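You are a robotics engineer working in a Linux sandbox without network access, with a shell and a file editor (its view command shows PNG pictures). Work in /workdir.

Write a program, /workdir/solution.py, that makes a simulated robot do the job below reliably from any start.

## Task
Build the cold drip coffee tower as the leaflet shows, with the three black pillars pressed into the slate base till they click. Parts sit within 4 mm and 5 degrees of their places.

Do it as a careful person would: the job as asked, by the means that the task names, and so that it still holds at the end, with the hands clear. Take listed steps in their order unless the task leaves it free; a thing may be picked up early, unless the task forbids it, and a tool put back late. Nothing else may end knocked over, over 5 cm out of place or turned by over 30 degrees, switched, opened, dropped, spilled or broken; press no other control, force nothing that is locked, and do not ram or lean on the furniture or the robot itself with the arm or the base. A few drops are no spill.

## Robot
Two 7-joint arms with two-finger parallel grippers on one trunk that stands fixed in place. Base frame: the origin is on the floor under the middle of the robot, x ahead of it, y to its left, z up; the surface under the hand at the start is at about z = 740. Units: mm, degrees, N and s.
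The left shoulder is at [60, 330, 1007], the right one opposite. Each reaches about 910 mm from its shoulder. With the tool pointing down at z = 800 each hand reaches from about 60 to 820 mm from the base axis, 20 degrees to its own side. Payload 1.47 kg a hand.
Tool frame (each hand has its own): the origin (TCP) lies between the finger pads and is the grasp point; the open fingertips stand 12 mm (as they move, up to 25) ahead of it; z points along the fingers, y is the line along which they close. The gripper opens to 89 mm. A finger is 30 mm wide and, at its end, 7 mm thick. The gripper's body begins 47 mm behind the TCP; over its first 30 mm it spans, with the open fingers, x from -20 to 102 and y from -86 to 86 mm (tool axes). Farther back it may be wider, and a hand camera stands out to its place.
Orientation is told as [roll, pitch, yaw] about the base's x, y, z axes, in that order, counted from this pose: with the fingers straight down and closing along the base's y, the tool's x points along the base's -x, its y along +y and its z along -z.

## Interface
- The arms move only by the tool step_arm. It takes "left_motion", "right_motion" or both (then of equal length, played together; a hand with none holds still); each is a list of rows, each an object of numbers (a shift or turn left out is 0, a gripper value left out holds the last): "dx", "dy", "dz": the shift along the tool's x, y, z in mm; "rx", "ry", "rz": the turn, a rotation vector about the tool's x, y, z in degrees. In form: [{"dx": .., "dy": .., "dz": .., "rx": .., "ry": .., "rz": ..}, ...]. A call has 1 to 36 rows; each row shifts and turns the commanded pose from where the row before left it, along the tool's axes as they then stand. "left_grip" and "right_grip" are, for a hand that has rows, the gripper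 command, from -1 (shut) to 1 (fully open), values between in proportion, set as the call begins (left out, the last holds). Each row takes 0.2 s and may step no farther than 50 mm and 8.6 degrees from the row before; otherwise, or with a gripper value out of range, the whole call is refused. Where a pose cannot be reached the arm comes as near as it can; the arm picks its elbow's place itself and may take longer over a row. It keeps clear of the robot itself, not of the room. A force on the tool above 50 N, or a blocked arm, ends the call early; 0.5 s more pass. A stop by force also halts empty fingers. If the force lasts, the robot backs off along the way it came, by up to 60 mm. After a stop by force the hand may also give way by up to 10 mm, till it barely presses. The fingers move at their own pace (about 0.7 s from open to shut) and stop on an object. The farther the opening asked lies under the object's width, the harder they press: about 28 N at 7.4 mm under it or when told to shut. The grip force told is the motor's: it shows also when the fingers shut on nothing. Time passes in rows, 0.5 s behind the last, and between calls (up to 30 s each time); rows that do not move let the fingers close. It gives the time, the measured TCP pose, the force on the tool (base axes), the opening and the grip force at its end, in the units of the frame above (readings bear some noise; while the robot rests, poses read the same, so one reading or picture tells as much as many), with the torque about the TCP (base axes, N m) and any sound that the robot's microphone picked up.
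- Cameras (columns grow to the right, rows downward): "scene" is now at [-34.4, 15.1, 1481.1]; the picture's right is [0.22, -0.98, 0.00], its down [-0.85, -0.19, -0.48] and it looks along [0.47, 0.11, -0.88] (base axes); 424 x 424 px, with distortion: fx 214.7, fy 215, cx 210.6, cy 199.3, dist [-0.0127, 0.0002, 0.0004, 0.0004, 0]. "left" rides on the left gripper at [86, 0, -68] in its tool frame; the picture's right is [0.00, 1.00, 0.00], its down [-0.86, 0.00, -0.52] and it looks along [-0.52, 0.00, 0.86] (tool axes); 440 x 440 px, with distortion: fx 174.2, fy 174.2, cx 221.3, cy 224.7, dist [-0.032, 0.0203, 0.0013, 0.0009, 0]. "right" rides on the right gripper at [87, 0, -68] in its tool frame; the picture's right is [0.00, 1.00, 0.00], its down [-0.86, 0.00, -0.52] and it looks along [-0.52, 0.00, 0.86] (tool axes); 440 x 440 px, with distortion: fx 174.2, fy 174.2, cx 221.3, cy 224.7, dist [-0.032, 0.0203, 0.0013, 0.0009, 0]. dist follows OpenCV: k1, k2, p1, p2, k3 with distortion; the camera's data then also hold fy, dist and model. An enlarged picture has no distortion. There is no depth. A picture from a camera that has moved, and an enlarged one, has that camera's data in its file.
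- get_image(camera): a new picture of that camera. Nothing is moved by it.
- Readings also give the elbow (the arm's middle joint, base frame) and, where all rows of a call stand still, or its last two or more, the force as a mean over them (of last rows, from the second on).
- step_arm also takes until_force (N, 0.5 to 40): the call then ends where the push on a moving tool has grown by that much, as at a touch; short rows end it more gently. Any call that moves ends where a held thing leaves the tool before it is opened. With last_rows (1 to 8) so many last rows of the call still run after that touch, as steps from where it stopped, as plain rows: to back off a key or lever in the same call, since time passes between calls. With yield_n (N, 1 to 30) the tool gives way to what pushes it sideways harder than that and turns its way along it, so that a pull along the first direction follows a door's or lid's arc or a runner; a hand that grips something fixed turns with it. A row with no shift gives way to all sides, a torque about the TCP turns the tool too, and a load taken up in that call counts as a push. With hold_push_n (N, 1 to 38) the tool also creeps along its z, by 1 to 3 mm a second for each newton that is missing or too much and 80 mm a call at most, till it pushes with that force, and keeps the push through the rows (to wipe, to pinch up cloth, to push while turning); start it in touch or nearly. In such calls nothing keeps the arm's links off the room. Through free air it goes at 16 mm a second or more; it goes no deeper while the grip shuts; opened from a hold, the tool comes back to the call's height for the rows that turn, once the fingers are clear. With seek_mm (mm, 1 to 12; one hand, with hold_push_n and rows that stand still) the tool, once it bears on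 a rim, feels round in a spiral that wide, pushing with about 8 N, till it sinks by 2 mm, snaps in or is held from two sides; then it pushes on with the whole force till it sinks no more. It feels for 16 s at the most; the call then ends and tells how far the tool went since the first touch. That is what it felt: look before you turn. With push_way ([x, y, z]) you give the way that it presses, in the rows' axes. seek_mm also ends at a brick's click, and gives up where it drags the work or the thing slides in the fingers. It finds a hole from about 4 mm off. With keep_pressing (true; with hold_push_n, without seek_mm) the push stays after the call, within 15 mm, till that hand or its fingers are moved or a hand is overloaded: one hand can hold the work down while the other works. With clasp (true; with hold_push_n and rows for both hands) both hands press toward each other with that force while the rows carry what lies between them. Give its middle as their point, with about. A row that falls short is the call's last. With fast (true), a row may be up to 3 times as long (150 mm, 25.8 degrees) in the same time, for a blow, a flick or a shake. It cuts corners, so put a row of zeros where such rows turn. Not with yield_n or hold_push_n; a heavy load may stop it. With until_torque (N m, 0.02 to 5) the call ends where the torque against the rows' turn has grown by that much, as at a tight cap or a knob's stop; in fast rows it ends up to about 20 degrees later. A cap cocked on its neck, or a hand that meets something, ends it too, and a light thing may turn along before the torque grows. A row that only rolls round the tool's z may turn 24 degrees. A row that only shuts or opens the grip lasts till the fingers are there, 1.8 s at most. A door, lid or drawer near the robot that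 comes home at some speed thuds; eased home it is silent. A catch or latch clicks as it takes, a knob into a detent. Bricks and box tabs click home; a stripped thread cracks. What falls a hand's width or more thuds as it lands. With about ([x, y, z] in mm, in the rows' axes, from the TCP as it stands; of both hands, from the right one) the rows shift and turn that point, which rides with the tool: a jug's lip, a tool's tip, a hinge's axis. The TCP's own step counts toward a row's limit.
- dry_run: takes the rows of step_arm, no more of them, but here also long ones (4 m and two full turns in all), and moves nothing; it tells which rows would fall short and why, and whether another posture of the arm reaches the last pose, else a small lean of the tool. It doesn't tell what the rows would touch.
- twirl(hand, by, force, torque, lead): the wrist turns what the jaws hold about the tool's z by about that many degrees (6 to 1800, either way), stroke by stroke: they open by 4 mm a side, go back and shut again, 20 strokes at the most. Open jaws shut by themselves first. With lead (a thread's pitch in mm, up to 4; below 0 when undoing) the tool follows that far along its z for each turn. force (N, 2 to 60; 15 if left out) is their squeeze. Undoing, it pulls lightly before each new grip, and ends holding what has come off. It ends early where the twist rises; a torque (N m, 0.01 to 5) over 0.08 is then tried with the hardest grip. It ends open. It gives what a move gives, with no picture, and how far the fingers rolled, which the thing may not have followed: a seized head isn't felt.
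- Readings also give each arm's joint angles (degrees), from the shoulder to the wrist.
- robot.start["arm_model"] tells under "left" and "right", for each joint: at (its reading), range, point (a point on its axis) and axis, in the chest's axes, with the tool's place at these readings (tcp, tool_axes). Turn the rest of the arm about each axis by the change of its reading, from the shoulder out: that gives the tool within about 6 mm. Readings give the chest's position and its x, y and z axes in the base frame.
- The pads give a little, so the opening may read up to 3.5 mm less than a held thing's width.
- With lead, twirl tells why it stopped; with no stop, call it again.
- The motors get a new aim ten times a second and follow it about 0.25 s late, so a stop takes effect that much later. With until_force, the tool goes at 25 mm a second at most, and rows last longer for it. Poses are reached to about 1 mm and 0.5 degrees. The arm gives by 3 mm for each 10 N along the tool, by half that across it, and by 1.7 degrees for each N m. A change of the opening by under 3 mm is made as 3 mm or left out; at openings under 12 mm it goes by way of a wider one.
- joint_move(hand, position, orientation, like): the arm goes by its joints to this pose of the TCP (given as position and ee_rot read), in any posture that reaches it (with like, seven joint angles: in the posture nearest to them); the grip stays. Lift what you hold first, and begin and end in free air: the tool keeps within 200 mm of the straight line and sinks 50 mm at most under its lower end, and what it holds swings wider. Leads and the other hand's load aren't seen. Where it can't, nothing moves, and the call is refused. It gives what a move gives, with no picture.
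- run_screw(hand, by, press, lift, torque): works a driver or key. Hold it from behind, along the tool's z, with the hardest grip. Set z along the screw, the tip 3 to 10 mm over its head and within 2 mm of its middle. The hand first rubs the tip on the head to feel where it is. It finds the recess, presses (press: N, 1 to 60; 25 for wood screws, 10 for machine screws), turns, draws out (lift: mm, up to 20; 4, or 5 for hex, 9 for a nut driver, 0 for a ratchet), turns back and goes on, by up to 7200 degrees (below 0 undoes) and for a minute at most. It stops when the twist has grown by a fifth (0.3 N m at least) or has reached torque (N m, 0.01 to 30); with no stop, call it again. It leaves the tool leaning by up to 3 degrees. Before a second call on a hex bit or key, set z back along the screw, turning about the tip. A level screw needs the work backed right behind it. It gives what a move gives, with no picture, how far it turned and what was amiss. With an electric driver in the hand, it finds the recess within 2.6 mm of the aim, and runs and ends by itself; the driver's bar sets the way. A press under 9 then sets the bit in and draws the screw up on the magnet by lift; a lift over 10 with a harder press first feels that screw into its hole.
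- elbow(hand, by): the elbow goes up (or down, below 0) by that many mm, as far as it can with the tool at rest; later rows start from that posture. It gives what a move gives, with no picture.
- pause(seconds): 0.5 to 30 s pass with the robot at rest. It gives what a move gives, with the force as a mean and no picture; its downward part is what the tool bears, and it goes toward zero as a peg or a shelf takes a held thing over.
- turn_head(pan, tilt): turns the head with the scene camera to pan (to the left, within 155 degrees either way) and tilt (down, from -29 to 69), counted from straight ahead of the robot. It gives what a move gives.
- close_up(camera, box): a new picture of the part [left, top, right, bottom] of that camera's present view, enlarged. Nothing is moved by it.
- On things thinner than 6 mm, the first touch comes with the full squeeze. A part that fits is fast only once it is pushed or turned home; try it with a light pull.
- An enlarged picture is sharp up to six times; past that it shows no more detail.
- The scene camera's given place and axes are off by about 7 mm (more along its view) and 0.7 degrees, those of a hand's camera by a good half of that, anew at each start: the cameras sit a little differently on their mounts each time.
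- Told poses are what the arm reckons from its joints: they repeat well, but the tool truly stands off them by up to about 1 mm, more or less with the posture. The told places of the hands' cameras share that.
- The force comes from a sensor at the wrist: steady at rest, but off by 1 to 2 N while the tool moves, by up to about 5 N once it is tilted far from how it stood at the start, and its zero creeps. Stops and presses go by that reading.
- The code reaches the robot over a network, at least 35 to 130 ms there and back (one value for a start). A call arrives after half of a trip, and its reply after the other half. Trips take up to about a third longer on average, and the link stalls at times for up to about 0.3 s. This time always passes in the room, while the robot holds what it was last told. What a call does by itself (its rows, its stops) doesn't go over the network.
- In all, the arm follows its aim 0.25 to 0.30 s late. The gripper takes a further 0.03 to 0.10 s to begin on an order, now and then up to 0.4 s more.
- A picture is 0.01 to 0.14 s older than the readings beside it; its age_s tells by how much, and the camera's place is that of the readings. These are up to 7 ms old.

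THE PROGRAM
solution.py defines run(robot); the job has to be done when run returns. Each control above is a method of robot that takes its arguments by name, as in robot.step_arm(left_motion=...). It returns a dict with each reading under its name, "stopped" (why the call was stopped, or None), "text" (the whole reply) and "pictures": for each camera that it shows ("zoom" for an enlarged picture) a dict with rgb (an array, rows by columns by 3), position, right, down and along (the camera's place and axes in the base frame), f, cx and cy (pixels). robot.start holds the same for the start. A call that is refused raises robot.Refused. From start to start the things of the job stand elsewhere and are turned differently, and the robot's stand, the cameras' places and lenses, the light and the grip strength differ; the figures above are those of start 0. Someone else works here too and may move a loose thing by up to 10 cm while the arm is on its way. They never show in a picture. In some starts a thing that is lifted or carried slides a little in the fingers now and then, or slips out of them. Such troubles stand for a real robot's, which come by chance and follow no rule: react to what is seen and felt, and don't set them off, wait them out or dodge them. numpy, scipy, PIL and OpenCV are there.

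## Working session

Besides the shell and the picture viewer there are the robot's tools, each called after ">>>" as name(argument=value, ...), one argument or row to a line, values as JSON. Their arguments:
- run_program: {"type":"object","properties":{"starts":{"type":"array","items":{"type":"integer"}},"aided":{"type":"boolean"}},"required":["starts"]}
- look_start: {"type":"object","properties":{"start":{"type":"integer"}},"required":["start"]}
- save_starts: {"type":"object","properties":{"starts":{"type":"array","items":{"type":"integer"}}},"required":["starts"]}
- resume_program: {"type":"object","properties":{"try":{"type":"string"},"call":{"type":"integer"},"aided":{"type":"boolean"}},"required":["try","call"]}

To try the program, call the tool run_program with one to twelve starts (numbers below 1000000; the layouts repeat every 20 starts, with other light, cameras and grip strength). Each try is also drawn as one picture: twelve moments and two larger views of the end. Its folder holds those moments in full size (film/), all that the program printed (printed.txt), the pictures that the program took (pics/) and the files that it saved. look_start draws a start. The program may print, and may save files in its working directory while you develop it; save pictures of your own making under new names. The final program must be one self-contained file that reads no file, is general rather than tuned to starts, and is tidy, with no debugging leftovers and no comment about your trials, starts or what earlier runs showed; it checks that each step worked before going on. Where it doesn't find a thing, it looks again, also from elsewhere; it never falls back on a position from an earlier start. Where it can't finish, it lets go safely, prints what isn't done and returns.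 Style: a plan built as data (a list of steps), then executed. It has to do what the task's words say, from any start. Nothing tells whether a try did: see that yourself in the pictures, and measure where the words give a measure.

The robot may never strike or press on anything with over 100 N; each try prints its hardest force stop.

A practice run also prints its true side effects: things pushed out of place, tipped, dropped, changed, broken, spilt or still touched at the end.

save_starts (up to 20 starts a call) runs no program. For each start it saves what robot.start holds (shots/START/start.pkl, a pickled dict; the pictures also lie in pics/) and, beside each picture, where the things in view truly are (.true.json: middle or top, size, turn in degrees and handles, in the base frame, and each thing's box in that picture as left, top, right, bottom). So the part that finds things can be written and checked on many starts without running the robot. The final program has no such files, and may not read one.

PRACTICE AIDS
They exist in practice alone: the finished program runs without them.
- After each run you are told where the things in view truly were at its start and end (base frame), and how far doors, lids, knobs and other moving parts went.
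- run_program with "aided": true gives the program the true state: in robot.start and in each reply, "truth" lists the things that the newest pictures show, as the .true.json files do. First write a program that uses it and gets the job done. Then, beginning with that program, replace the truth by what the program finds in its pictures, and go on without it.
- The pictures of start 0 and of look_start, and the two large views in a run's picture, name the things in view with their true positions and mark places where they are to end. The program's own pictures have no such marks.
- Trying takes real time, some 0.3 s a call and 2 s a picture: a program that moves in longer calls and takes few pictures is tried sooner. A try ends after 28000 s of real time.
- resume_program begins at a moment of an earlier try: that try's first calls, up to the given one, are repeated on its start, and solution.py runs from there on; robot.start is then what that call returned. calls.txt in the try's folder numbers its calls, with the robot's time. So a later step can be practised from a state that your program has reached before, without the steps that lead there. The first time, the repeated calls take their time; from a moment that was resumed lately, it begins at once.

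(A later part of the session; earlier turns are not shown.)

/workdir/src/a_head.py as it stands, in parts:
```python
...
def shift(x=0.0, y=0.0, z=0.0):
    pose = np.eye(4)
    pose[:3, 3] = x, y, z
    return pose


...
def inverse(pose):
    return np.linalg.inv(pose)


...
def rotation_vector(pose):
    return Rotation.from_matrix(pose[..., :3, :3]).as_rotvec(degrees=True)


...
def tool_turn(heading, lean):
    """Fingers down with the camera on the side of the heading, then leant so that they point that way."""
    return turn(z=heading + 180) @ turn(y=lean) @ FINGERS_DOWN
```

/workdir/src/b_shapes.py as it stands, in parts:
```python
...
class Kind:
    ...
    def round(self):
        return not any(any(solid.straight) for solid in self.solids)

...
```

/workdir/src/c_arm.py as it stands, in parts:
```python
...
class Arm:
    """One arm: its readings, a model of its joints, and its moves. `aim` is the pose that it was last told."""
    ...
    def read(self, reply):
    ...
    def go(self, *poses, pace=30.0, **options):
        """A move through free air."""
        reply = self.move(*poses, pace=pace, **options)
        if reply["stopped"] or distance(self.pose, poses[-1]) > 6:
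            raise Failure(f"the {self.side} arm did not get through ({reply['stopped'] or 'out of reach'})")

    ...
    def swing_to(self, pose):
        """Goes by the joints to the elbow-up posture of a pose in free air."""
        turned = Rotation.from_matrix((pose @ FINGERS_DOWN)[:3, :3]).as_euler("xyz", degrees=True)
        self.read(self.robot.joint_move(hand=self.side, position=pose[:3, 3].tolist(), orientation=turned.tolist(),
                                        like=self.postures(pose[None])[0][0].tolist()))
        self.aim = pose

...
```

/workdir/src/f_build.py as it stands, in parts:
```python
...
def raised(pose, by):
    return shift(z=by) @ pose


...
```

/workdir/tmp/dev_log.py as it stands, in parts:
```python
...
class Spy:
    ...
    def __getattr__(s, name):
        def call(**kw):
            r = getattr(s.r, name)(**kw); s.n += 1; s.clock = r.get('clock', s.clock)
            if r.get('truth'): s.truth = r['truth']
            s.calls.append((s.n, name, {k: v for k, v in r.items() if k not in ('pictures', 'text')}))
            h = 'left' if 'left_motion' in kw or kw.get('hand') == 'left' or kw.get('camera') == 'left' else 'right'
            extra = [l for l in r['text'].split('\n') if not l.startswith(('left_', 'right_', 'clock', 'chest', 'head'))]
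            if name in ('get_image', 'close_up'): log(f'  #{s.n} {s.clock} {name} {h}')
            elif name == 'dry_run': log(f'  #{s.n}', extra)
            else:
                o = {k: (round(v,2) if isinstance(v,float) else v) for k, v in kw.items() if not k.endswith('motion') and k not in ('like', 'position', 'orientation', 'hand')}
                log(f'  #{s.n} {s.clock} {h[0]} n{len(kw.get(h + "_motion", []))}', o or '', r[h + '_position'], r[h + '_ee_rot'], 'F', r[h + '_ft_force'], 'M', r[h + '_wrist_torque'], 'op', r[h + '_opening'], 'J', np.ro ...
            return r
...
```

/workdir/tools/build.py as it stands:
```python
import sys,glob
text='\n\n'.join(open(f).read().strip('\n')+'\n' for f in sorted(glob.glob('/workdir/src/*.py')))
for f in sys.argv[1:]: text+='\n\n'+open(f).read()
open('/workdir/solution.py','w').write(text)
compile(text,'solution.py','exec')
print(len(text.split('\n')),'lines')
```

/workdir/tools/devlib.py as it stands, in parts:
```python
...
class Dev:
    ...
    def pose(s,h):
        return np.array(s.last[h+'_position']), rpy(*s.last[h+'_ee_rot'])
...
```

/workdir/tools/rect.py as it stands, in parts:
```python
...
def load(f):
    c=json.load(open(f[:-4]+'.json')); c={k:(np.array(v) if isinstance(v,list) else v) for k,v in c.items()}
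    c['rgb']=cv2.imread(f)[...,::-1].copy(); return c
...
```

```bash
cd /workdir && sed -n '28,135p' runs/009_start0/log.txt | cut -c1-230
```

```text
  #23 38.3 r n0  [380.5, -235.1, 1079.8] [-0.3, 4.9, -163.6] F [0.2, -0.1, -0.3] M [0.02, 0.04, 0.0] op 88.8 J [16, -32, 0, 129, 0, 78, 0] 
  #24 40.4 l n7  [471.9, 414.6, 1121.9] [-0.1, 14.8, -168.3] F [-0.3, 0.1, 0.1] M [-0.02, -0.01, 0.02] op 88.8 J [-22, -23, 8, 118, 4, 70, -3] left joints allow a turn about the tool's z of: [220.0, -220.0]
  #25 40.4 close_up left
  #26 43.1 l n10  [498.0, 449.9, 1084.5] [4.7, 1.8, -98.3] F [0.0, 0.0, -0.1] M [0.0, 0.0, 0.01] op 88.8 J [-32, -9, 15, 109, 3, 75, 64] left joints allow a turn about the tool's z of: [240.0, -110.0]
  #27 43.1 close_up left
CALIBRATE left
  #28 46.0 l n11  [492.5, 189.1, 945.0] [0.2, 0.2, -96.8] F [0.1, 0.0, -0.3] M [-0.01, 0.01, -0.01] op 88.8 J [-17, -2, 35, 122, 1, 59, 101] left joints allow a turn about the tool's z of: [270.0, -70.0]
  #29 46.0 close_up left
  #30 49.6 l n14  [442.1, 215.6, 1005.7] [0.0, 14.9, 163.3] F [-0.1, 0.3, -0.4] M [-0.04, -0.01, 0.01] op 88.8 J [-2, -27, 16, 140, 10, 52, -8] left joints allow a turn about the tool's z of: [220.0, -220.0]
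  #31 49.6 close_up left
  #32 51.5 l n6  [447.3, 214.5, 880.4] [0.2, 10.1, 163.3] F [-0.3, 0.0, 0.0] M [0.0, -0.03, 0.02] op 88.8 J [-3, -12, 20, 148, 8, 34, -6] left joints allow a turn about the tool's z of: [180.0, -220.0]
  #33 51.5 close_up left
  #34 55.0 l n14  [499.1, 209.1, 944.7] [-0.1, 0.1, 63.3] F [0.0, 0.3, -0.5] M [-0.05, 0.01, 0.0] op 88.8 J [4, -1, 12, 122, 0, 59, -102] left joints allow a turn about the tool's z of: [70.0, -270.0]
  #35 55.0 close_up left
CARRY_OUT beaker
PARK left
  #36 61.3 l n20  [380.5, 555.5, 1079.6] [0.1, 5.0, -145.0] F [0.2, 0.1, -0.3] M [-0.02, 0.03, 0.0] op 88.8 J [-34, -21, -1, 120, 0, 75, 0] left joints allow a turn about the tool's z of: [230.0, -230.0]
TAKE right glass beaker 
  #37 62.3 r n1 {'right_grip': 0.75} [381.0, -235.1, 1079.9] [0.2, 5.0, -163.6] F [0.5, -0.1, 0.1] M [0.0, 0.08, 0.0] op 78.1 J [16, -32, 0, 129, 0, 78, 0] right joints allow a turn about the tool's z of: [250.0, -250.0]
  #38 65.8 r n14  [653.0, -67.1, 862.2] [0.2, 11.9, 146.1] F [0.5, -0.7, 0.2] M [0.1, 0.08, 0.0] op 78.1 J [23, 37, 6, 85, -17, 54, 71] right joints allow a turn about the tool's z of: [140.0, -260.0]
  #39 65.8 close_up right
   truth glass beaker moved [0. 0. 0.] ([657.0, -69.0, 782.0], -94.0, 0, [748.0, 816.0])
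  #40 66.9 r n2  [653.2, -67.1, 862.7] [0.2, 11.9, 146.1] F [0.2, -0.6, -0.1] M [0.07, 0.04, 0.01] op 78.1 J [23, 37, 6, 85, -17, 54, 71] right joints allow a turn about the tool's z of: [140.0, -260.0]
  #41 69.9 r n12 {'until_force': 6} [653.7, -66.7, 813.6] [0.2, 11.9, 146.1] F [0.4, -0.9, 0.5] M [0.13, 0.08, 0.02] op 78.1 J [23, 41, 5, 87, -18, 48, 72] right joints allow a turn about the tool's z of: [140.0, -270.0]
  #42 70.9 r n2  [653.4, -66.7, 812.6] [0.2, 11.9, 146.1] F [0.7, -0.6, 0.1] M [0.08, 0.11, 0.0] op 78.1 J [23, 41, 5, 87, -18, 48, 72] right joints allow a turn about the tool's z of: [140.0, -270.0]
  #43 72.6 r n1 {'right_grip': -1.0} [652.7, -67.1, 812.4] [-0.1, 12.2, 146.0] F [0.4, -0.6, 0.0] M [0.07, 0.05, 0.0] op 57.7 J [23, 40, 5, 88, -18, 48, 72] right joints allow a turn about the tool's z of: [140.0, -270.0]
  #44 75.0 r n9  [653.1, -66.8, 840.5] [-0.1, 12.2, 146.0] F [0.4, -0.6, -0.9] M [0.07, 0.05, 0.01] op 57.7 J [23, 38, 5, 86, -18, 51, 72] right joints allow a turn about the tool's z of: [140.0, -260.0]
PUT right beaker
  #45 76.8 r n5  [652.5, -66.6, 897.5] [-0.1, 12.2, 146.1] F [0.7, -0.7, -0.5] M [0.09, 0.11, 0.0] op 57.7 J [23, 34, 6, 83, -16, 58, 70] right joints allow a turn about the tool's z of: [140.0, -260.0]
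  #46 80.6 r n16  [458.5, 157.5, 865.2] [-0.2, 12.1, -130.3] F [0.4, -0.3, -0.7] M [0.03, 0.06, 0.02] op 57.7 J [28, 31, 27, 99, -20, 42, 14] right joints allow a turn about the tool's z of: [200.0, -210.0]
  #47 80.6 close_up right
   truth slate base moved [0. 0. 0.] ([494.0, 193.0, 755.0], 179.0, 0, [740.0, 770.0])
  #48 80.6 close_up right
   load glass beaker off [0.7 0.  0.6] in tool [ 0.6  0.5 -0.5] 0
  #49 82.2 r n4  [491.0, 195.6, 852.8] [-0.2, 12.1, -130.4] F [0.4, -0.3, -0.7] M [0.04, 0.05, 0.01] op 57.7 J [32, 42, 25, 84, -22, 47, 14] right joints allow a turn about the tool's z of: [200.0, -200.0]
INSERT right beaker 
  #50 83.8 r n5 {'until_force': 6} [490.8, 196.1, 837.6] [-0.2, 12.0, -129.9] F [0.1, -0.4, -0.4] M [0.05, 0.01, 0.01] op 57.7 J [32, 43, 24, 84, -23, 45, 14] right joints allow a turn about the tool's z of: [200.0, -200.0]
  #51 84.8 r n2  [491.8, 196.3, 837.7] [0.1, 11.9, -130.1] F [0.4, -0.1, -0.7] M [0.0, 0.06, 0.02] op 57.7 J [33, 43, 24, 84, -23, 46, 14] right joints allow a turn about the tool's z of: [200.0, -200.0]
  #52 85.8 r n2  [491.7, 196.6, 838.0] [0.1, 11.9, -130.2] F [0.3, 0.0, -0.6] M [0.0, 0.05, 0.01] op 57.7 J [33, 43, 24, 84, -23, 46, 14] right joints allow a turn about the tool's z of: [200.0, -200.0]
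  #53 86.8 r n2  [490.7, 196.5, 837.8] [0.1, 11.9, -130.2] F [0.3, 0.0, -0.7] M [0.0, 0.05, 0.0] op 57.7 J [33, 43, 24, 84, -23, 46, 14] right joints allow a turn about the tool's z of: [200.0, -200.0]
  #54 88.0 r n2  [490.7, 197.4, 837.5] [-0.4, 12.2, -129.7] F [0.2, -0.1, -0.4] M [0.01, 0.03, 0.0] op 57.7 J [32, 43, 24, 84, -23, 45, 13] right joints allow a turn about the tool's z of: [200.0, -200.0]
  #55 91.5 r n12 {'until_force': 4} [491.4, 197.4, 828.6] [-0.2, 12.2, -129.7] F [0.3, -0.1, 0.8] M [0.02, 0.03, 0.03] op 57.7 J [33, 44, 24, 84, -23, 44, 14] right joints allow a turn about the tool's z of: [200.0, -200.0] stoppe
LET_GO right
  #56 92.5 r n1 {'right_grip': 0.75} [491.4, 197.4, 828.5] [-0.2, 12.2, -129.7] F [0.3, -0.5, 0.3] M [0.06, 0.04, 0.03] op 77.7 J [33, 44, 24, 84, -23, 44, 14] right joints allow a turn about the tool's z of: [200.0, -200.0]
  #57 94.7 r n8  [491.7, 197.3, 868.6] [-0.2, 12.2, -129.7] F [0.4, -0.4, 0.0] M [0.06, 0.07, 0.02] op 77.7 J [32, 41, 25, 82, -21, 49, 12] right joints allow a turn about the tool's z of: [190.0, -200.0]
  #58 94.7 close_up right
   truth glass beaker moved [-0.2 -0.1  0.2] ([494.0, 201.0, 798.0], -10.0, 0, [764.0, 832.0])
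CARRY_OUT first black pillar
PARK right
  #59 102.6 r n18  [380.7, -235.2, 1079.3] [0.0, 5.0, -163.5] F [0.1, -0.6, 0.1] M [0.08, 0.02, 0.01] op 77.7 J [6, -33, 8, 129, 5, 78, -5] right joints allow a turn about the tool's z of: [250.0, -250.0]
TAKE left black pillar 
  #60 103.8 l n1 {'left_grip': -0.06} [381.0, 554.7, 1080.1] [0.1, 5.0, -145.1] F [-0.1, 0.1, -0.3] M [-0.02, -0.01, 0.0] op 42.2 J [-34, -21, -1, 120, 0, 76, 0] left joints allow a turn about the tool's z of: [230.0, -230.0]
  #61 106.8 l n12  [520.9, 329.0, 922.3] [0.0, 0.1, -120.2] F [0.3, 0.2, -0.2] M [-0.04, 0.04, -0.01] op 42.2 J [-23, 1, 23, 123, -1, 56, 60] left joints allow a turn about the tool's z of: [230.0, -110.0]
  #62 106.8 close_up left
   truth black pillar moved [0. 0. 0.] ([521.0, 330.0, 815.0], -90.0, 0, [750.0, 880.0])
  #63 107.9 l n2  [520.9, 329.0, 922.2] [0.0, 0.0, -120.2] F [0.2, 0.3, -0.4] M [-0.06, 0.02, 0.0] op 42.2 J [-23, 1, 23, 123, -1, 56, 60] left joints allow a turn about the tool's z of: [230.0, -110.0]
  #64 111.7 l n16 {'until_force': 6} [521.2, 329.2, 847.3] [0.0, 0.0, -120.2] F [0.0, 0.3, 0.0] M [-0.05, 0.01, 0.0] op 42.2 J [-22, 9, 22, 128, -5, 44, 64] left joints allow a turn about the tool's z of: [270.0, -110.0]
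  #65 112.7 l n2  [521.2, 329.2, 847.5] [0.0, 0.1, -120.2] F [0.0, 0.2, -0.1] M [-0.04, 0.0, -0.01] op 42.2 J [-22, 9, 22, 128, -5, 44, 64] left joints allow a turn about the tool's z of: [270.0, -110.0]
  #66 113.7 l n2  [521.0, 330.4, 846.4] [0.0, 0.0, -119.7] F [0.2, 0.3, -0.1] M [-0.04, 0.03, 0.0] op 42.2 J [-22, 9, 22, 129, -5, 43, 64] left joints allow a turn about the tool's z of: [280.0, -110.0]
  #67 114.7 l n2  [521.1, 330.2, 847.5] [0.1, 0.1, -119.7] F [0.4, 0.1, 0.0] M [-0.02, 0.05, 0.0] op 42.2 J [-22, 9, 22, 128, -5, 44, 64] left joints allow a turn about the tool's z of: [270.0, -110.0]
  #68 116.0 l n1 {'left_grip': -1.0} [521.0, 330.2, 847.5] [0.0, 0.0, -120.2] F [0.0, -0.1, -0.1] M [-0.02, 0.03, 0.0] op 18.1 J [-22, 9, 22, 128, -5, 44, 63] left joints allow a turn about the tool's z of: [270.0, -110.0]
  #69 118.4 l n9  [520.0, 330.4, 875.5] [0.1, 0.1, -120.2] F [0.1, 0.1, -0.7] M [-0.02, 0.02, -0.01] op 18.1 J [-22, 5, 22, 127, -3, 48, 62] left joints allow a turn about the tool's z of: [240.0, -110.0]
PUT left first black pillar
  #70 120.9 l n9  [512.3, 194.6, 947.6] [0.3, 0.0, -150.0] F [0.1, 0.2, -0.5] M [-0.02, 0.02, -0.01] op 18.1 J [-13, 2, 30, 119, -1, 60, 47] left joints allow a turn about the tool's z of: [220.0, -120.0]
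  #71 120.9 close_up left
   truth slate base moved [0. 0. 0.] ([494.0, 193.0, 755.0], 179.0, 0, [740.0, 770.0])
  #72 120.9 close_up left
   load black pillar off [ 0.6  0.5 -0.6] in tool [ 0.8 -0.2  0.6] 1
  #73 122.6 l n5  [555.5, 220.3, 915.2] [0.3, 0.0, -150.0] F [-0.2, 0.3, -0.6] M [-0.04, -0.03, 0.0] op 18.1 J [-14, 11, 28, 114, -6, 56, 47] left joints allow a turn about the tool's z of: [250.0, -130.0]
  #74 124.0 l n4  [555.6, 220.3, 879.6] [0.3, 0.0, -150.0] F [0.3, 0.3, -0.3] M [-0.05, 0.05, 0.0] op 18.1 J [-16, 15, 30, 116, -9, 51, 49] left joints allow a turn about the tool's z of: [250.0, -130.0]
INSERT left first black pillar 
  #75 125.6 l n5 {'until_force': 6} [556.0, 219.9, 864.3] [0.3, 0.0, -150.0] F [0.2, 0.0, -0.5] M [-0.01, 0.03, -0.01] op 18.1 J [-16, 16, 30, 117, -10, 49, 50] left joints allow a turn about the tool's z of: [250.0, -130.0]
  #76 126.6 l n2  [556.7, 221.0, 863.7] [-0.2, 0.2, -150.0] F [0.0, -0.1, -0.4] M [0.0, 0.0, -0.01] op 18.1 J [-15, 16, 29, 117, -11, 50, 50] left joints allow a turn about the tool's z of: [250.0, -130.0]
  #77 127.6 l n2  [556.8, 221.0, 863.9] [-0.2, 0.2, -150.0] F [0.0, 0.2, -0.5] M [-0.04, 0.0, -0.01] op 18.1 J [-15, 16, 29, 117, -11, 50, 50] left joints allow a turn about the tool's z of: [250.0, -130.0]
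  #78 128.6 l n2  [555.7, 221.0, 863.9] [0.2, -0.5, -150.0] F [0.3, 0.4, -0.6] M [-0.06, 0.05, 0.0] op 18.1 J [-16, 16, 30, 117, -10, 50, 49] left joints allow a turn about the tool's z of: [250.0, -130.0]
  #79 129.6 l n2  [556.6, 221.0, 864.8] [0.3, 0.0, -150.0] F [0.2, 0.1, -0.7] M [-0.01, 0.02, -0.01] op 18.1 J [-16, 16, 29, 117, -10, 49, 50] left joints allow a turn about the tool's z of: [250.0, -130.0]
  #80 131.5 l n17 {'until_force': 4} [557.2, 221.2, 860.7] [0.3, 0.0, -150.0] F [-0.2, 0.4, 0.0] M [-0.01, 0.02, -0.01] op 18.1 J [-15, 17, 29, 117, -10, 49, 50] left joints allow a turn about the tool's z of: [250.0, -130.0] stop
  #81 132.5 l n2  [556.7, 221.0, 863.9] [0.3, 0.0, -150.0] F [0.1, 0.3, -0.5] M [-0.05, 0.02, -0.01] op 18.1 J [-15, 16, 29, 117, -10, 49, 50] left joints allow a turn about the tool's z of: [250.0, -130.0]
  #82 133.5 l n2 {'until_force': 6} [556.7, 221.3, 863.8] [-0.2, 0.2, -150.0] F [0.0, 0.2, -0.5] M [-0.02, 0.01, -0.01] op 18.1 J [-15, 16, 29, 117, -11, 50, 50] left joints allow a turn about the tool's z of: [250.0, -130.0]
  #83 135.4 l n17 {'until_force': 4} [556.8, 221.3, 859.8] [-0.2, 0.2, -150.0] F [-0.1, 0.6, -0.7] M [-0.02, 0.04, 0.0] op 18.1 J [-15, 17, 29, 117, -11, 49, 50] left joints allow a turn about the tool's z of: [250.0, -130.0] stop
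  #84 136.6 l n3  [556.5, 221.3, 864.1] [-0.2, 0.2, -150.0] F [0.0, 0.1, -0.6] M [-0.02, 0.0, -0.01] op 18.1 J [-15, 16, 29, 117, -11, 50, 50] left joints allow a turn about the tool's z of: [250.0, -130.0]
  #85 137.6 l n2 {'until_force': 6} [555.3, 222.2, 864.3] [-0.2, 0.2, -150.0] F [0.2, 0.2, -0.6] M [-0.04, 0.03, -0.01] op 18.1 J [-15, 16, 29, 117, -10, 49, 50] left joints allow a turn about the tool's z of: [250.0, -130.0]
  #86 138.6 l n2  [556.7, 221.4, 863.9] [0.2, -0.5, -150.0] F [0.0, 0.1, -0.4] M [-0.02, 0.01, -0.01] op 18.1 J [-15, 16, 29, 116, -10, 50, 49] left joints allow a turn about the tool's z of: [250.0, -130.0]
  #87 139.6 l n2  [555.4, 222.3, 863.8] [-0.2, 0.2, -150.0] F [0.1, 0.1, -0.5] M [-0.01, 0.02, -0.01] op 18.1 J [-15, 16, 29, 117, -10, 49, 50] left joints allow a turn about the tool's z of: [250.0, -130.0]
  #88 140.6 l n2  [556.6, 221.5, 864.7] [0.3, 0.0, -150.0] F [0.1, 0.2, -0.6] M [-0.04, 0.01, -0.01] op 18.1 J [-15, 16, 29, 117, -10, 49, 49] left joints allow a turn about the tool's z of: [250.0, -130.0]
  #89 141.6 l n2  [555.3, 222.1, 863.7] [-0.2, 0.2, -150.0] F [0.0, -0.1, -0.4] M [0.01, 0.0, 0.0] op 18.1 J [-15, 16, 29, 117, -10, 49, 50] left joints allow a turn about the tool's z of: [250.0, -130.0]
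  #90 144.4 l n17 {'until_force': 4} [556.1, 221.8, 855.5] [-0.1, 0.2, -150.0] F [0.8, -0.1, -0.4] M [-0.05, -0.06, 0.01] op 18.1 J [-15, 17, 29, 117, -11, 48, 50] left joints allow a turn about the tool's z of: [250.0, -130.0] st
PRESS left first black pillar 
  #91 145.3 l n2  [556.7, 221.7, 855.5] [-0.2, -0.1, -149.9] F [0.3, 0.7, 3.3] M [0.0, -0.04, 0.0] op 18.1 J [-15, 17, 29, 117, -11, 49, 50] left joints allow a turn about the tool's z of: [250.0, -130.0]
  #92 146.3 l n2  [556.6, 221.2, 854.7] [-0.2, 0.1, -150.3] F [-0.9, 2.1, 5.3] M [0.18, 0.1, 0.01] op 18.1 J [-15, 17, 28, 117, -11, 48, 50] left joints allow a turn about the tool's z of: [250.0, -130.0]
  #93 147.3 l n2  [556.6, 221.3, 854.0] [-0.1, 0.1, -149.7] F [-1.2, 2.1, 7.5] M [0.16, 0.18, -0.01] op 18.1 J [-15, 17, 28, 117, -11, 48, 51] left joints allow a turn about the tool's z of: [250.0, -130.0]
  #94 148.3 l n2  [557.2, 221.4, 853.4] [0.0, -0.3, -150.1] F [-1.3, 2.4, 9.9] M [0.21, 0.19, 0.0] op 18.1 J [-15, 18, 28, 117, -11, 48, 50] left joints allow a turn about the tool's z of: [250.0, -130.0]
  #95 149.3 l n2  [556.5, 221.0, 851.3] [0.0, 0.2, -149.9] F [-1.2, 2.9, 9.8] M [0.28, 0.15, 0.0] op 18.1 J [-14, 18, 28, 117, -11, 48, 51] left joints allow a turn about the tool's z of: [250.0, -130.0]
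  #96 150.3 l n2  [556.4, 221.1, 850.4] [0.0, 0.3, -149.9] F [-1.1, 2.7, 10.2] M [0.21, 0.17, -0.01] op 18.1 J [-14, 18, 28, 118, -11, 47, 51] left joints allow a turn about the tool's z of: [250.0, -130.0] heard: snap
  #97 151.5 l n3  [555.9, 221.2, 850.4] [0.0, -0.1, -150.1] F [2.5, 0.6, -2.5] M [-0.05, -0.14, -0.02] op 18.1 J [-14, 18, 28, 118, -11, 48, 50] left joints allow a turn about the tool's z of: [250.0, -130.0]
LET_GO left
  #98 152.5 l n1 {'left_grip': -0.06} [555.7, 221.2, 851.3] [0.0, -0.1, -150.1] F [0.4, 0.4, -0.2] M [-0.05, 0.06, -0.01] op 41.4 J [-14, 18, 28, 117, -11, 48, 50] left joints allow a turn about the tool's z of: [250.0, -130.0]
  #99 155.9 l n14  [556.4, 221.4, 926.6] [0.0, -0.1, -150.1] F [0.2, 0.1, -0.3] M [-0.02, 0.04, -0.01] op 41.4 J [-15, 11, 29, 112, -6, 59, 47] left joints allow a turn about the tool's z of: [250.0, -130.0]
  #100 155.9 close_up left
   truth black pillar moved [ 0.2 -0.1 -0.4] ([556.0, 221.0, 818.0], -120.0, 0, [753.0, 883.0])
CARRY_OUT second black pillar
PARK right
TAKE left black pillar 
  #101 159.2 l n1 {'left_grip': -0.06} [556.4, 221.4, 926.4] [0.0, -0.1, -150.1] F [0.3, 0.0, -0.4] M [-0.01, 0.05, -0.01] op 41.4 J [-15, 11, 29, 112, -6, 59, 47] left joints allow a turn about the tool's z of: [250.0, -130.0]
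  #102 161.0 l n6  [630.6, 330.1, 921.7] [-0.2, -0.3, -120.2] F [-0.1, 0.2, -0.2] M [-0.03, -0.02, 0.0] op 41.4 J [-17, 23, 20, 96, -8, 63, 65] left joints allow a turn about the tool's z of: [270.0, -120.0]
  #103 161.0 close_up left
   truth black pillar moved [0. 0. 0.] ([631.0, 330.0, 815.0], -90.0, 0, [750.0, 880.0])
  #104 162.1 l n2  [630.7, 330.0, 922.0] [-0.2, -0.3, -120.3] F [0.1, 0.2, -0.1] M [-0.03, 0.01, 0.0] op 41.4 J [-17, 23, 20, 96, -8, 63, 65] left joints allow a turn about the tool's z of: [270.0, -120.0]
```

```bash
cd /workdir && sed -i "s/if not l.startswith(('left_', 'right_', 'clock', 'chest', 'head'))/if not l.startswith(('left_', 'right_', 'clock', 'chest', 'head', 'left j', 'right j'))/" tmp/dev_log.py && sed -n '136,235p' runs/009_start0/log.txt | sed 's/left joints allow.*\]//; s/J \[.*\]//' | grep -v "n2  \[" | cut -c1-200; python3 - <<'E'
import pickle
d=pickle.load(open('/workdir/runs/009_start0/data.pkl','rb'))
for n,name,r in d['calls']:
    if 74<n<98: print(n,r['left_joint angles'],r['left_position'],r['stopped'])
print(d['calls'][79][2].keys())
E
sed -n 78,82p runs/009_start0/calls.txt | cut -c1-400
```

```text
  #105 165.9 l n16 {'until_force': 6} [630.7, 330.4, 847.4] [-0.2, -0.3, -120.3] F [0.1, -0.1, -0.1] M [0.01, 0.01, -0.01] op 41.4  
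  #109 170.1 l n1 {'left_grip': -1.0} [631.0, 329.6, 846.6] [-0.5, 0.1, -120.3] F [0.2, 0.0, -0.2] M [-0.01, 0.01, -0.01] op 18.1  
  #110 172.5 l n9  [631.6, 330.1, 875.3] [-0.5, 0.1, -120.3] F [0.1, 0.1, -0.8] M [-0.01, 0.02, -0.01] op 18.1  
PUT left second black pillar
  #111 175.8 l n13  [388.5, 248.8, 891.6] [0.3, -0.3, 150.0] F [0.4, 0.1, -0.8] M [0.0, 0.06, -0.01] op 18.1  
  #112 175.8 close_up left
   truth slate base moved [0. 0. 0.] ([494.0, 193.0, 755.0], 179.0, 0, [740.0, 770.0])
  #113 175.8 close_up left
   load black pillar off [-0.3  0.3  0.4] in tool [-0.4 -0.1 -0.4] 1
  #114 177.4 l n4  [432.7, 223.2, 880.0] [0.2, -0.3, 150.0] F [0.1, 0.1, -0.8] M [-0.02, 0.02, 0.0] op 18.1  
INSERT left second black pillar 
  #115 179.0 l n5 {'until_force': 6} [432.3, 223.3, 865.3] [0.3, -0.3, 150.0] F [-0.1, 0.1, -0.3] M [-0.01, -0.02, 0.0] op 18.1  
  #120 185.3 l n17 {'until_force': 4} [433.0, 223.0, 857.3] [0.2, -0.3, 150.0] F [-0.1, 0.2, -0.1] M [0.01, 0.04, 0.0] op 18.1   stopped in row 9 (left hand): the force on the tool changed by as much 
  #121 186.5 l n3  [432.9, 222.9, 864.2] [0.2, -0.2, 150.0] F [0.0, 0.2, -0.6] M [-0.02, 0.0, -0.01] op 18.1  
  #122 187.5 l n2 {'until_force': 6} [432.4, 224.0, 864.0] [-0.1, 0.1, 150.0] F [0.3, 0.0, -0.5] M [0.0, 0.04, -0.01] op 18.1  
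  #127 193.4 l n17 {'until_force': 4} [433.3, 223.2, 859.8] [-0.1, 0.1, 150.0] F [0.3, 0.2, -0.6] M [-0.02, 0.06, 0.0] op 18.1   stopped in row 7 (left hand): the force on the tool changed by as much 
  #128 194.6 l n3  [433.2, 223.4, 864.4] [-0.1, 0.1, 150.0] F [0.2, 0.0, -0.9] M [0.0, 0.03, -0.01] op 18.1  
  #129 195.6 l n2 {'until_force': 6} [432.1, 223.9, 864.2] [-0.1, 0.1, 150.0] F [0.4, 0.0, -0.3] M [0.0, 0.05, -0.01] op 18.1  
  #132 200.1 l n17 {'until_force': 4} [432.1, 223.6, 857.3] [0.1, 0.4, 150.1] F [0.9, -0.2, -0.8] M [-0.08, -0.06, 0.0] op 18.1   stopped in row 9 (left hand): the force on the tool changed by as much
  #133 201.3 l n3  [432.2, 223.3, 864.5] [0.1, 0.3, 150.1] F [0.3, 0.2, -0.4] M [-0.02, 0.04, -0.01] op 18.1  
  #134 202.3 l n2 {'until_force': 6} [431.0, 223.4, 864.1] [0.1, -0.5, 150.0] F [0.3, -0.1, -0.6] M [0.01, 0.04, -0.01] op 18.1  
  #136 205.7 l n17 {'until_force': 4} [431.9, 222.6, 857.0] [-0.3, 0.0, 150.0] F [0.4, 0.3, -0.2] M [-0.01, 0.03, -0.01] op 18.1   stopped in row 9 (left hand): the force on the tool changed by as muc
  #137 206.8 l n3  [432.1, 222.4, 865.0] [-0.3, -0.1, 150.0] F [0.2, 0.2, -0.7] M [-0.03, 0.02, -0.01] op 18.1  
  #138 207.8 l n2 {'until_force': 6} [431.9, 222.5, 864.8] [0.1, 0.3, 150.0] F [0.0, 0.1, -0.8] M [-0.01, 0.0, -0.01] op 18.1  
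  #139 210.3 l n17 {'until_force': 4} [431.9, 223.0, 857.6] [0.0, 0.3, 150.0] F [0.3, 0.5, 0.2] M [0.03, -0.01, 0.0] op 18.1   stopped in row 9 (left hand): the force on the tool changed by as much as
  #140 211.5 l n3  [431.8, 223.1, 864.5] [0.1, 0.3, 150.0] F [0.2, 0.1, -0.7] M [-0.02, 0.03, -0.01] op 18.1  
  #141 212.5 l n2 {'until_force': 6} [432.4, 221.8, 864.2] [0.1, -0.1, 149.9] F [0.1, 0.2, -0.6] M [-0.03, 0.02, -0.01] op 18.1  
  #143 215.3 l n17 {'until_force': 4} [433.5, 222.0, 859.7] [0.1, -0.1, 149.9] F [0.3, 0.0, -0.5] M [-0.01, 0.04, -0.01] op 18.1   stopped in row 7 (left hand): the force on the tool changed by as muc
  #144 216.6 l n3  [433.3, 221.9, 864.3] [0.1, -0.1, 149.9] F [0.5, 0.1, -0.6] M [-0.02, 0.07, -0.01] op 18.1  
  #145 217.5 l n2 {'until_force': 6} [433.3, 223.1, 864.0] [0.1, -0.1, 150.0] F [0.2, 0.2, -0.5] M [-0.02, 0.03, 0.0] op 18.1  
  #149 222.9 l n17 {'until_force': 4} [433.3, 222.3, 857.3] [0.1, -0.1, 149.9] F [0.2, 0.2, -0.7] M [-0.01, 0.04, 0.0] op 18.1   stopped in row 9 (left hand): the force on the tool changed by as much 
  #150 224.1 l n3  [433.2, 222.9, 864.1] [0.1, -0.1, 149.9] F [0.1, 0.0, -0.7] M [0.01, 0.01, -0.01] op 18.1  
  #151 225.1 l n2 {'until_force': 6} [433.9, 225.2, 864.0] [0.1, -0.1, 150.4] F [0.1, -0.1, -0.6] M [0.01, 0.01, -0.01] op 18.1  
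  #152 226.9 l n17 {'until_force': 4} [434.5, 224.8, 860.7] [0.0, -0.1, 150.4] F [0.0, 0.3, 0.1] M [0.01, -0.01, 0.0] op 18.1   stopped in row 6 (left hand): the force on the tool changed by as much a
  #154 228.9 l n2 {'until_force': 6} [430.8, 225.4, 863.8] [0.1, -0.1, 149.9] F [0.1, 0.0, -0.7] M [0.01, 0.01, -0.01] op 18.1  
  #159 234.7 l n17 {'until_force': 4} [431.6, 225.4, 860.8] [0.0, -0.1, 150.4] F [0.1, 0.3, 0.3] M [-0.02, 0.05, 0.0] op 18.1   stopped in row 6 (left hand): the force on the tool changed by as much a
  #161 236.7 l n2 {'until_force': 6} [429.6, 223.2, 863.6] [0.1, -0.1, 149.9] F [0.4, 0.0, -0.5] M [0.0, 0.07, -0.01] op 18.1  
  #166 242.3 l n17 {'until_force': 4} [430.8, 223.3, 860.7] [0.0, 0.0, 149.9] F [0.3, 0.0, -0.4] M [-0.01, 0.04, 0.0] op 18.1   stopped in row 6 (left hand): the force on the tool changed by as much a
  #168 244.3 l n2 {'until_force': 6} [431.4, 220.9, 864.0] [0.0, 0.0, 150.4] F [0.0, 0.2, -0.6] M [-0.04, 0.0, -0.01] op 18.1  
  #169 246.3 l n17 {'until_force': 4} [432.1, 221.3, 860.0] [0.0, 0.1, 150.4] F [0.9, 0.2, 0.3] M [0.03, 0.0, 0.0] op 18.1   stopped in row 7 (left hand): the force on the tool changed by as much as w
  #170 247.6 l n3  [431.4, 221.0, 863.7] [0.0, 0.0, 150.4] F [0.3, 0.0, -0.6] M [0.0, 0.04, -0.01] op 18.1  
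  #171 248.5 l n2 {'until_force': 6} [432.4, 221.6, 863.5] [0.0, 0.0, 149.9] F [0.2, 0.0, -0.6] M [0.0, 0.02, -0.01] op 18.1  
  #173 251.6 l n17 {'until_force': 4} [434.4, 221.2, 859.7] [0.0, -0.1, 149.9] F [0.1, 0.3, 0.3] M [0.04, 0.02, -0.01] op 18.1   stopped in row 7 (left hand): the force on the tool changed by as much 
  #174 252.8 l n3  [434.1, 221.3, 864.1] [0.0, 0.0, 149.9] F [0.4, -0.1, -0.7] M [0.02, 0.06, -0.01] op 18.1  
  #175 253.9 l n2 {'until_force': 6} [433.8, 221.9, 863.8] [0.0, 0.0, 149.9] F [0.4, -0.1, -0.8] M [0.01, 0.05, -0.01] op 18.1  
  #177 256.7 l n17 {'until_force': 4} [434.9, 222.9, 859.8] [0.1, -0.1, 149.9] F [0.0, -0.1, -0.5] M [-0.01, 0.04, 0.0] op 18.1   stopped in row 7 (left hand): the force on the tool changed by as much
  #178 257.9 l n3  [434.9, 223.4, 864.2] [0.0, 0.0, 149.9] F [0.2, 0.0, -0.9] M [0.01, 0.02, -0.01] op 18.1  
FAILURE in insert the second black pillar does not go into its place
FAILURE in put the second black pillar does not go into its place
FAILURE in carry_out the second black pillar does not go into its place
Traceback (most recent call last):
  File "solution.py", line 757, in run
    try: _run(SPY)
         ~~~~^^^^^
  File "solution.py", line 713, in run
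    builder.carry_out(step)
    ~~~~~~~~~~~~~~~~~^^^^^^
  File "solution.py", line 766, in g
    try: return f(self, *a, **k)
                ~^^^^^^^^^^^^^^^
  File "solution.py", line 675, in carry_out
    self.put(arm, step)
    ~~~~~~~~^^^^^^^^^^^
  File "solution.py", line 766, in g
    try: return f(self, *a, **k)
                ~^^^^^^^^^^^^^^^
  File "solution.py", line 634, in put
    self.insert(arm, step, seated())
    ~~~~~~~~~~~^^^^^^^^^^^^^^^^^^^^^
75 [-15.5, 16.1, 29.5, 116.9, -10.1, 49.1, 49.7] [556.0, 219.9, 864.3] None
76 [-15.2, 16.4, 29.3, 116.6, -10.8, 49.5, 50.1] [556.7, 221.0, 863.7] None
77 [-15.2, 16.4, 29.3, 116.6, -10.8, 49.5, 50.1] [556.8, 221.0, 863.9] None
78 [-15.6, 16.4, 29.5, 116.6, -9.9, 49.7, 49.4] [555.7, 221.0, 863.9] None
79 [-15.5, 16.1, 29.4, 116.8, -10.1, 49.2, 49.5] [556.6, 221.0, 864.8] None
80 [-15.3, 16.7, 29.2, 116.9, -10.5, 48.8, 49.8] [557.2, 221.2, 860.7] stopped in row 6 (left hand): the force on the tool changed by as much as was asked; the commanded pose now lies on the row's line, as far along as the tool got
81 [-15.4, 16.2, 29.3, 116.8, -10.1, 49.2, 49.6] [556.7, 221.0, 863.9] None
82 [-15.1, 16.4, 29.1, 116.6, -10.7, 49.5, 50.1] [556.7, 221.3, 863.8] None
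83 [-14.9, 16.8, 28.9, 116.8, -11.0, 49.0, 50.3] [556.8, 221.3, 859.8] stopped in row 7 (left hand): the force on the tool changed by as much as was asked; the commanded pose now lies on the row's line, as far along as the tool got
84 [-15.1, 16.3, 29.1, 116.6, -10.6, 49.5, 50.0] [556.5, 221.3, 864.1] None
85 [-15.2, 16.0, 29.1, 117.0, -10.5, 49.4, 49.9] [555.3, 222.2, 864.3] None
86 [-15.4, 16.5, 29.2, 116.4, -9.9, 49.8, 49.3] [556.7, 221.4, 863.9] None
87 [-15.1, 16.0, 29.0, 117.0, -10.5, 49.4, 49.9] [555.4, 222.3, 863.8] None
88 [-15.3, 16.1, 29.2, 116.9, -10.0, 49.2, 49.4] [556.6, 221.5, 864.7] None
89 [-15.1, 16.1, 29.0, 117.0, -10.5, 49.3, 49.9] [555.3, 222.1, 863.7] None
90 [-14.7, 17.0, 28.6, 117.3, -11.1, 48.1, 50.3] [556.1, 221.8, 855.5] stopped in row 11 (left hand): the force on the tool changed by as much as was asked; the commanded pose now lies on the row's line, as far along as the tool got
91 [-14.7, 17.3, 28.6, 116.8, -11.1, 48.6, 50.3] [556.7, 221.7, 855.5] None
92 [-14.6, 17.3, 28.5, 117.0, -11.2, 48.4, 50.1] [556.6, 221.2, 854.7] None
93 [-14.6, 17.3, 28.5, 117.1, -11.1, 48.1, 50.6] [556.6, 221.3, 854.0] None
94 [-14.7, 17.7, 28.5, 116.8, -11.0, 48.4, 50.0] [557.2, 221.4, 853.4] None
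95 [-14.5, 17.5, 28.4, 117.4, -11.3, 47.5, 50.6] [556.5, 221.0, 851.3] None
96 [-14.4, 17.5, 28.3, 117.6, -11.4, 47.2, 50.7] [556.4, 221.1, 850.4] None
97 [-14.5, 17.6, 28.3, 117.5, -11.1, 47.5, 50.2] [555.9, 221.2, 850.4] None
dict_keys(['stopped', 'clock', 'left_position', 'left_ee_rot', 'left_ft_force', 'left_wrist_torque', 'left_opening', 'left_gripper_force', 'left_joint angles', 'left_elbow', 'right_position', 'right_ee_rot', 'right_ft_force', 'right_wrist_torque', 'right_opening', 'right_gripper_force', 'right_joint angles', 'right_elbow', "left joints allow a turn about the tool's z of", 'chest position', 'chest axes', 'head pan, tilt', 'stopped in row 6 (left hand)', 'truth'])
78 128.6 s step_arm
79 129.6 s step_arm
80 131.5 s step_arm
81 132.5 s step_arm
82 133.5 s step_arm
```

```bash
cd /workdir && cat > tmp/exp.py <<'E'
def run(robot):
    a = Arm(robot, 'left'); f=open('log.txt','w')
    a.go(raised(a.aim, 10)); a.swing_to(shift(480,350,1000)@tool_turn(30,0))
    P0=a.pose
    def show(tag):
        d=inverse(P0)@a.pose
        print(tag, 'tool', d[:3,3].round(1), rotation_vector(d).round(2), 'base', (a.pose-P0)[:3,3].round(1), file=f)
    for key,step,n in (('dx',.2,14),('dx',-.3,10),('dz',.25,10),('rx',.1,12),('ry',-.15,8)):
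        for k in range(n):
            a.read(robot.step_arm(left_motion=[{key:step}])); show(f'{key} {step*(k+1):.2f}')
    for row in ({'dx':5.3},{'dx':-5.0},{'dy':7.6,'dz':3.2},{'dy':-7.2,'dz':-3.2},{'rx':3.2},{'rx':-3.0},{'dz':20},{'dz':-20}):
        a.read(robot.step_arm(left_motion=[row])); show(str(row))
    a.aim=a.pose
    a.go(shift(480,100,950)@tool_turn(30,0)); print(a.joints,a.pose[:3,3],file=f)
    r=a.read(robot.elbow(hand='left',by=100)); print(a.joints,a.pose[:3,3],r['text'][-300:],file=f)
E
python3 tools/build.py tmp/exp.py
```

```text
733 lines
```

>>> run_program(
  starts=[0],
)

```text
start 0: the program ran to its end; ended at 58 s after 66 calls; force stops 0; side effects: none; picture: runs/010_start0/film.png
truly, at the start (base frame, mm): slate base middle [494.0, 193.0, 755.0], turned 179.0 degrees; brass pillar middle [411.0, -10.0, 797.0], turned -90.0 degrees; brass pillar middle [521.0, -10.0, 797.0], turned -90.0 degrees; brass pillar middle [631.0, -10.0, 797.0], turned -90.0 degrees; walnut deck middle [439.0, 465.0, 765.0], turned -90.0 degrees; walnut deck middle [603.0, 465.0, 765.0], turned -90.0 degrees; glass beaker middle [657.0, -69.0, 782.0], turned -94.0 degrees; grounds cup middle [533.0, -189.0, 797.0], turned -90.0 degrees; drip screen middle [495.0, -115.0, 761.0], turned 71.0 degrees; water tank middle [400.0, -211.0, 796.0], turned 150.0 degrees; tank lid middle [400.0, -74.0, 763.0], turned -11.0 degrees; black pillar middle [411.0, 330.0, 815.0], turned -90.0 degrees; black pillar middle [521.0, 330.0, 815.0], turned -90.0 degrees; black pillar middle [631.0, 330.0, 815.0], turned -90.0 degrees; bamboo peg board middle [521.0, -105.0, 763.0], turned -90.0 degrees; bamboo rack board middle [521.0, 425.0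, 751.0], turned -90.0 degrees
truly, at the end (base frame, mm): slate base middle [494.0, 193.0, 755.0], turned 179.0 degrees; brass pillar middle [411.0, -10.0, 797.0], turned -90.0 degrees; brass pillar middle [521.0, -10.0, 797.0], turned -90.0 degrees; brass pillar middle [631.0, -10.0, 797.0], turned -90.0 degrees; walnut deck middle [439.0, 465.0, 765.0], turned -90.0 degrees; walnut deck middle [603.0, 465.0, 765.0], turned -90.0 degrees; glass beaker middle [657.0, -69.0, 782.0], turned -94.0 degrees; grounds cup middle [533.0, -189.0, 797.0], turned -90.0 degrees; drip screen middle [495.0, -115.0, 761.0], turned 71.0 degrees; water tank middle [400.0, -211.0, 796.0], turned 150.0 degrees; tank lid middle [400.0, -74.0, 763.0], turned -11.0 degrees; black pillar middle [411.0, 330.0, 815.0], turned -90.0 degrees; black pillar middle [521.0, 330.0, 815.0], turned -90.0 degrees; black pillar middle [631.0, 330.0, 815.0], turned -90.0 degrees; bamboo peg board middle [521.0, -105.0, 763.0], turned -90.0 degrees; bamboo rack board middle [521.0, 425.0, 751.0], turned -90.0 degrees
```

```bash
cd /workdir && cat runs/010_start0/log.txt
```

```text
dx 0.20 tool [-0.1  0.4 -0.2] [-0.   0.   0.1] base [ 0.1 -0.4  0.2]
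dx 0.40 tool [-0.1  0.4 -0.2] [-0.   0.   0.1] base [ 0.1 -0.4  0.2]
dx 0.60 tool [-0.1  0.4 -0.2] [-0.   0.   0.1] base [ 0.1 -0.4  0.2]
dx 0.80 tool [-0.1  0.4 -0.2] [-0.   0.   0.1] base [ 0.1 -0.4  0.2]
dx 1.00 tool [ 0.6  0.9 -0. ] [-0.   0.   0.1] base [ 1.  -0.5  0. ]
dx 1.20 tool [ 0.7  1.  -0.1] [-0.   0.   0.1] base [ 1.1 -0.5  0.1]
dx 1.40 tool [ 0.7  1.  -0.1] [-0.   0.   0.1] base [ 1.1 -0.5  0.1]
dx 1.60 tool [ 0.7  1.  -0.1] [-0.   0.   0.1] base [ 1.1 -0.5  0.1]
dx 1.80 tool [ 0.7  1.  -0.1] [-0.   0.   0.1] base [ 1.1 -0.5  0.1]
dx 2.00 tool [ 2.1  0.  -0.1] [-0.   0.   0.1] base [1.8 1.  0.1]
dx 2.20 tool [2.  0.1 0. ] [-0.   0.   0.1] base [1.8 0.9 0. ]
dx 2.40 tool [ 2.   0.1 -0.1] [-0.   0.   0.1] base [1.8 0.9 0.1]
dx 2.60 tool [ 2.   0.1 -0.1] [-0.   0.   0.1] base [1.8 0.9 0.1]
dx 2.80 tool [ 2.   0.1 -0.1] [-0.   0.   0.1] base [1.8 0.9 0.1]
dx -0.30 tool [ 2.   0.1 -0.1] [-0.   0.   0.1] base [1.8 0.9 0.1]
dx -0.60 tool [ 2.   0.1 -0.1] [-0.   0.   0.1] base [1.8 0.9 0.1]
dx -0.90 tool [ 2.   0.1 -0.1] [-0.   0.   0.1] base [1.8 0.9 0.1]
dx -1.20 tool [ 0.4  0.8 -0. ] [-0.   0.   0.1] base [ 0.7 -0.5  0. ]
dx -1.50 tool [ 0.5  0.6 -0. ] [-0.   0.   0.1] base [ 0.7 -0.3  0. ]
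dx -1.80 tool [0.5 0.6 0.1] [-0.   0.   0.1] base [ 0.7 -0.3 -0.1]
dx -2.10 tool [0.5 0.6 0.1] [-0.   0.   0.1] base [ 0.7 -0.3 -0.1]
dx -2.40 tool [-0.3  0.4 -0. ] [-0.   0.   0.1] base [-0.1 -0.5  0. ]
dx -2.70 tool [-0.2  0.3 -0. ] [-0.   0.   0.1] base [ 0.  -0.4  0. ]
dx -3.00 tool [-0.2  0.3 -0. ] [-0.   0.   0.1] base [ 0.  -0.4  0. ]
dz 0.25 tool [-0.2  0.3 -0. ] [-0.   0.   0.1] base [ 0.  -0.4  0. ]
dz 0.50 tool [-0.3  0.4  1. ] [-0.   0.   0.1] base [-0.1 -0.5 -1. ]
dz 0.75 tool [-0.3  0.4  1. ] [-0.   0.   0.1] base [-0.1 -0.5 -1. ]
dz 1.00 tool [-0.3  0.4  1. ] [-0.   0.   0.1] base [-0.1 -0.5 -1. ]
dz 1.25 tool [-0.3  0.4  1. ] [-0.   0.   0.1] base [-0.1 -0.5 -1. ]
dz 1.50 tool [-0.3  0.4  1. ] [-0.   0.   0.1] base [-0.1 -0.5 -1. ]
dz 1.75 tool [-0.3  0.4  1.8] [-0.   0.   0.1] base [ 0.  -0.5 -1.8]
dz 2.00 tool [-0.2  0.5  1.8] [-0.   0.   0.1] base [ 0.1 -0.5 -1.8]
dz 2.25 tool [-0.2  0.5  1.8] [-0.   0.   0.1] base [ 0.1 -0.5 -1.8]
dz 2.50 tool [-0.2  0.5  1.8] [-0.   0.   0.1] base [ 0.1 -0.5 -1.8]
rx 0.10 tool [-0.2  0.6  1.8] [-0.   0.   0.1] base [ 0.1 -0.6 -1.8]
rx 0.20 tool [-0.2  0.5  1.8] [-0.   0.   0.1] base [ 0.1 -0.5 -1.8]
rx 0.30 tool [-0.2  0.5  1.8] [-0.   0.   0.1] base [ 0.1 -0.5 -1.8]
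rx 0.40 tool [-0.2  0.5  1.8] [-0.   0.   0.1] base [ 0.1 -0.5 -1.8]
rx 0.50 tool [-0.3  0.7  1.7] [0.5 0.1 0.1] base [ 0.1 -0.8 -1.7]
rx 0.60 tool [-0.3  0.7  1.8] [0.5 0.1 0.1] base [ 0.1 -0.7 -1.8]
rx 0.70 tool [-0.3  0.7  1.7] [0.5 0.1 0.1] base [ 0.1 -0.7 -1.7]
rx 0.80 tool [-0.3  0.7  1.8] [0.5 0.1 0.1] base [ 0.1 -0.7 -1.8]
rx 0.90 tool [-0.2  0.6  1.8] [0.5 0.1 0.1] base [ 0.1 -0.6 -1.8]
rx 1.00 tool [-1.   0.3  2.1] [ 1.1 -0.2  0.1] base [-0.7 -0.8 -2.1]
rx 1.10 tool [-1.   0.3  2.2] [ 1.1 -0.2  0.1] base [-0.7 -0.7 -2.2]
rx 1.20 tool [-1.   0.2  2.1] [ 1.1 -0.2  0.1] base [-0.8 -0.7 -2.1]
ry -0.15 tool [-1.   0.2  2.1] [ 1.1 -0.2  0.1] base [-0.8 -0.7 -2.1]
ry -0.30 tool [-1.1  0.3  2.1] [ 1.1 -0.2  0.1] base [-0.8 -0.8 -2.1]
ry -0.45 tool [-1.1  0.2  2.2] [ 1.2  -0.7   0.11] base [-0.9 -0.7 -2.2]
ry -0.60 tool [-0.9  0.3  2.1] [ 1.2  -0.7   0.11] base [-0.6 -0.7 -2.1]
ry -0.75 tool [-1.   0.3  2.2] [ 1.2  -0.7   0.11] base [-0.7 -0.7 -2.2]
ry -0.90 tool [-1.   0.3  2.2] [ 1.2  -0.7   0.11] base [-0.7 -0.7 -2.2]
ry -1.05 tool [-0.6  0.1  2.2] [ 0.9  -1.3   0.11] base [-0.5 -0.4 -2.2]
ry -1.20 tool [-0.8  0.2  2.1] [ 0.9  -1.3   0.11] base [-0.6 -0.6 -2.1]
{'dx': 5.3} tool [ 4.8 -0.2  2.8] [ 0.9  -1.3   0.11] base [ 4.   2.6 -2.8]
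{'dx': -5.0} tool [-0.5  0.1  2.9] [ 0.9  -1.3   0.11] base [-0.4 -0.3 -2.9]
{'dy': 7.6, 'dz': 3.2} tool [-1.2  8.4  5.8] [ 0.9  -1.3   0.21] base [ 3.2 -7.8 -5.8]
{'dy': -7.2, 'dz': -3.2} tool [-0.2  0.8  2.1] [ 0.9  -1.3   0.11] base [ 0.2 -0.8 -2.1]
{'rx': 3.2} tool [-0.4  1.1  1.7] [ 4.1  -1.3   0.05] base [ 0.2 -1.2 -1.7]
{'rx': -3.0} tool [-0.5  0.4  2.2] [ 1.4  -1.4   0.12] base [-0.2 -0.6 -2.2]
{'dz': 20} tool [-1.   0.7 22.5] [ 1.5  -1.5   0.12] base [ -0.5  -1.  -22.5]
{'dz': -20} tool [-0.5  0.2  1.9] [ 1.4  -1.4   0.12] base [-0.3 -0.4 -1.9]
[ 12.4   2.8  16.6 116.7  -0.7  60.4  59.5] [479.9  98.7 949.6]
[ 12.4   2.8  16.6 116.8  -0.7  60.3  59.4] [480.   99.1 949.7] : [0.01, 0.04, -0.01]
right_opening: 88.8
right_gripper_force: 0.1
right_joint angles: [83.0, -20.6, -49.8, 117.7, -16.1, 76.5, -141.0]
right_elbow: [91.0, -406.0, 1293.2]
chest position: [-0.1, 0.1, 1006.9]
chest axes: [[1.0, 0.0, 0.0], [0.0, 1.0, 0.0], [0.0, 0.0, 1.0]]
head pan, tilt: [12.6, 61.2]
```

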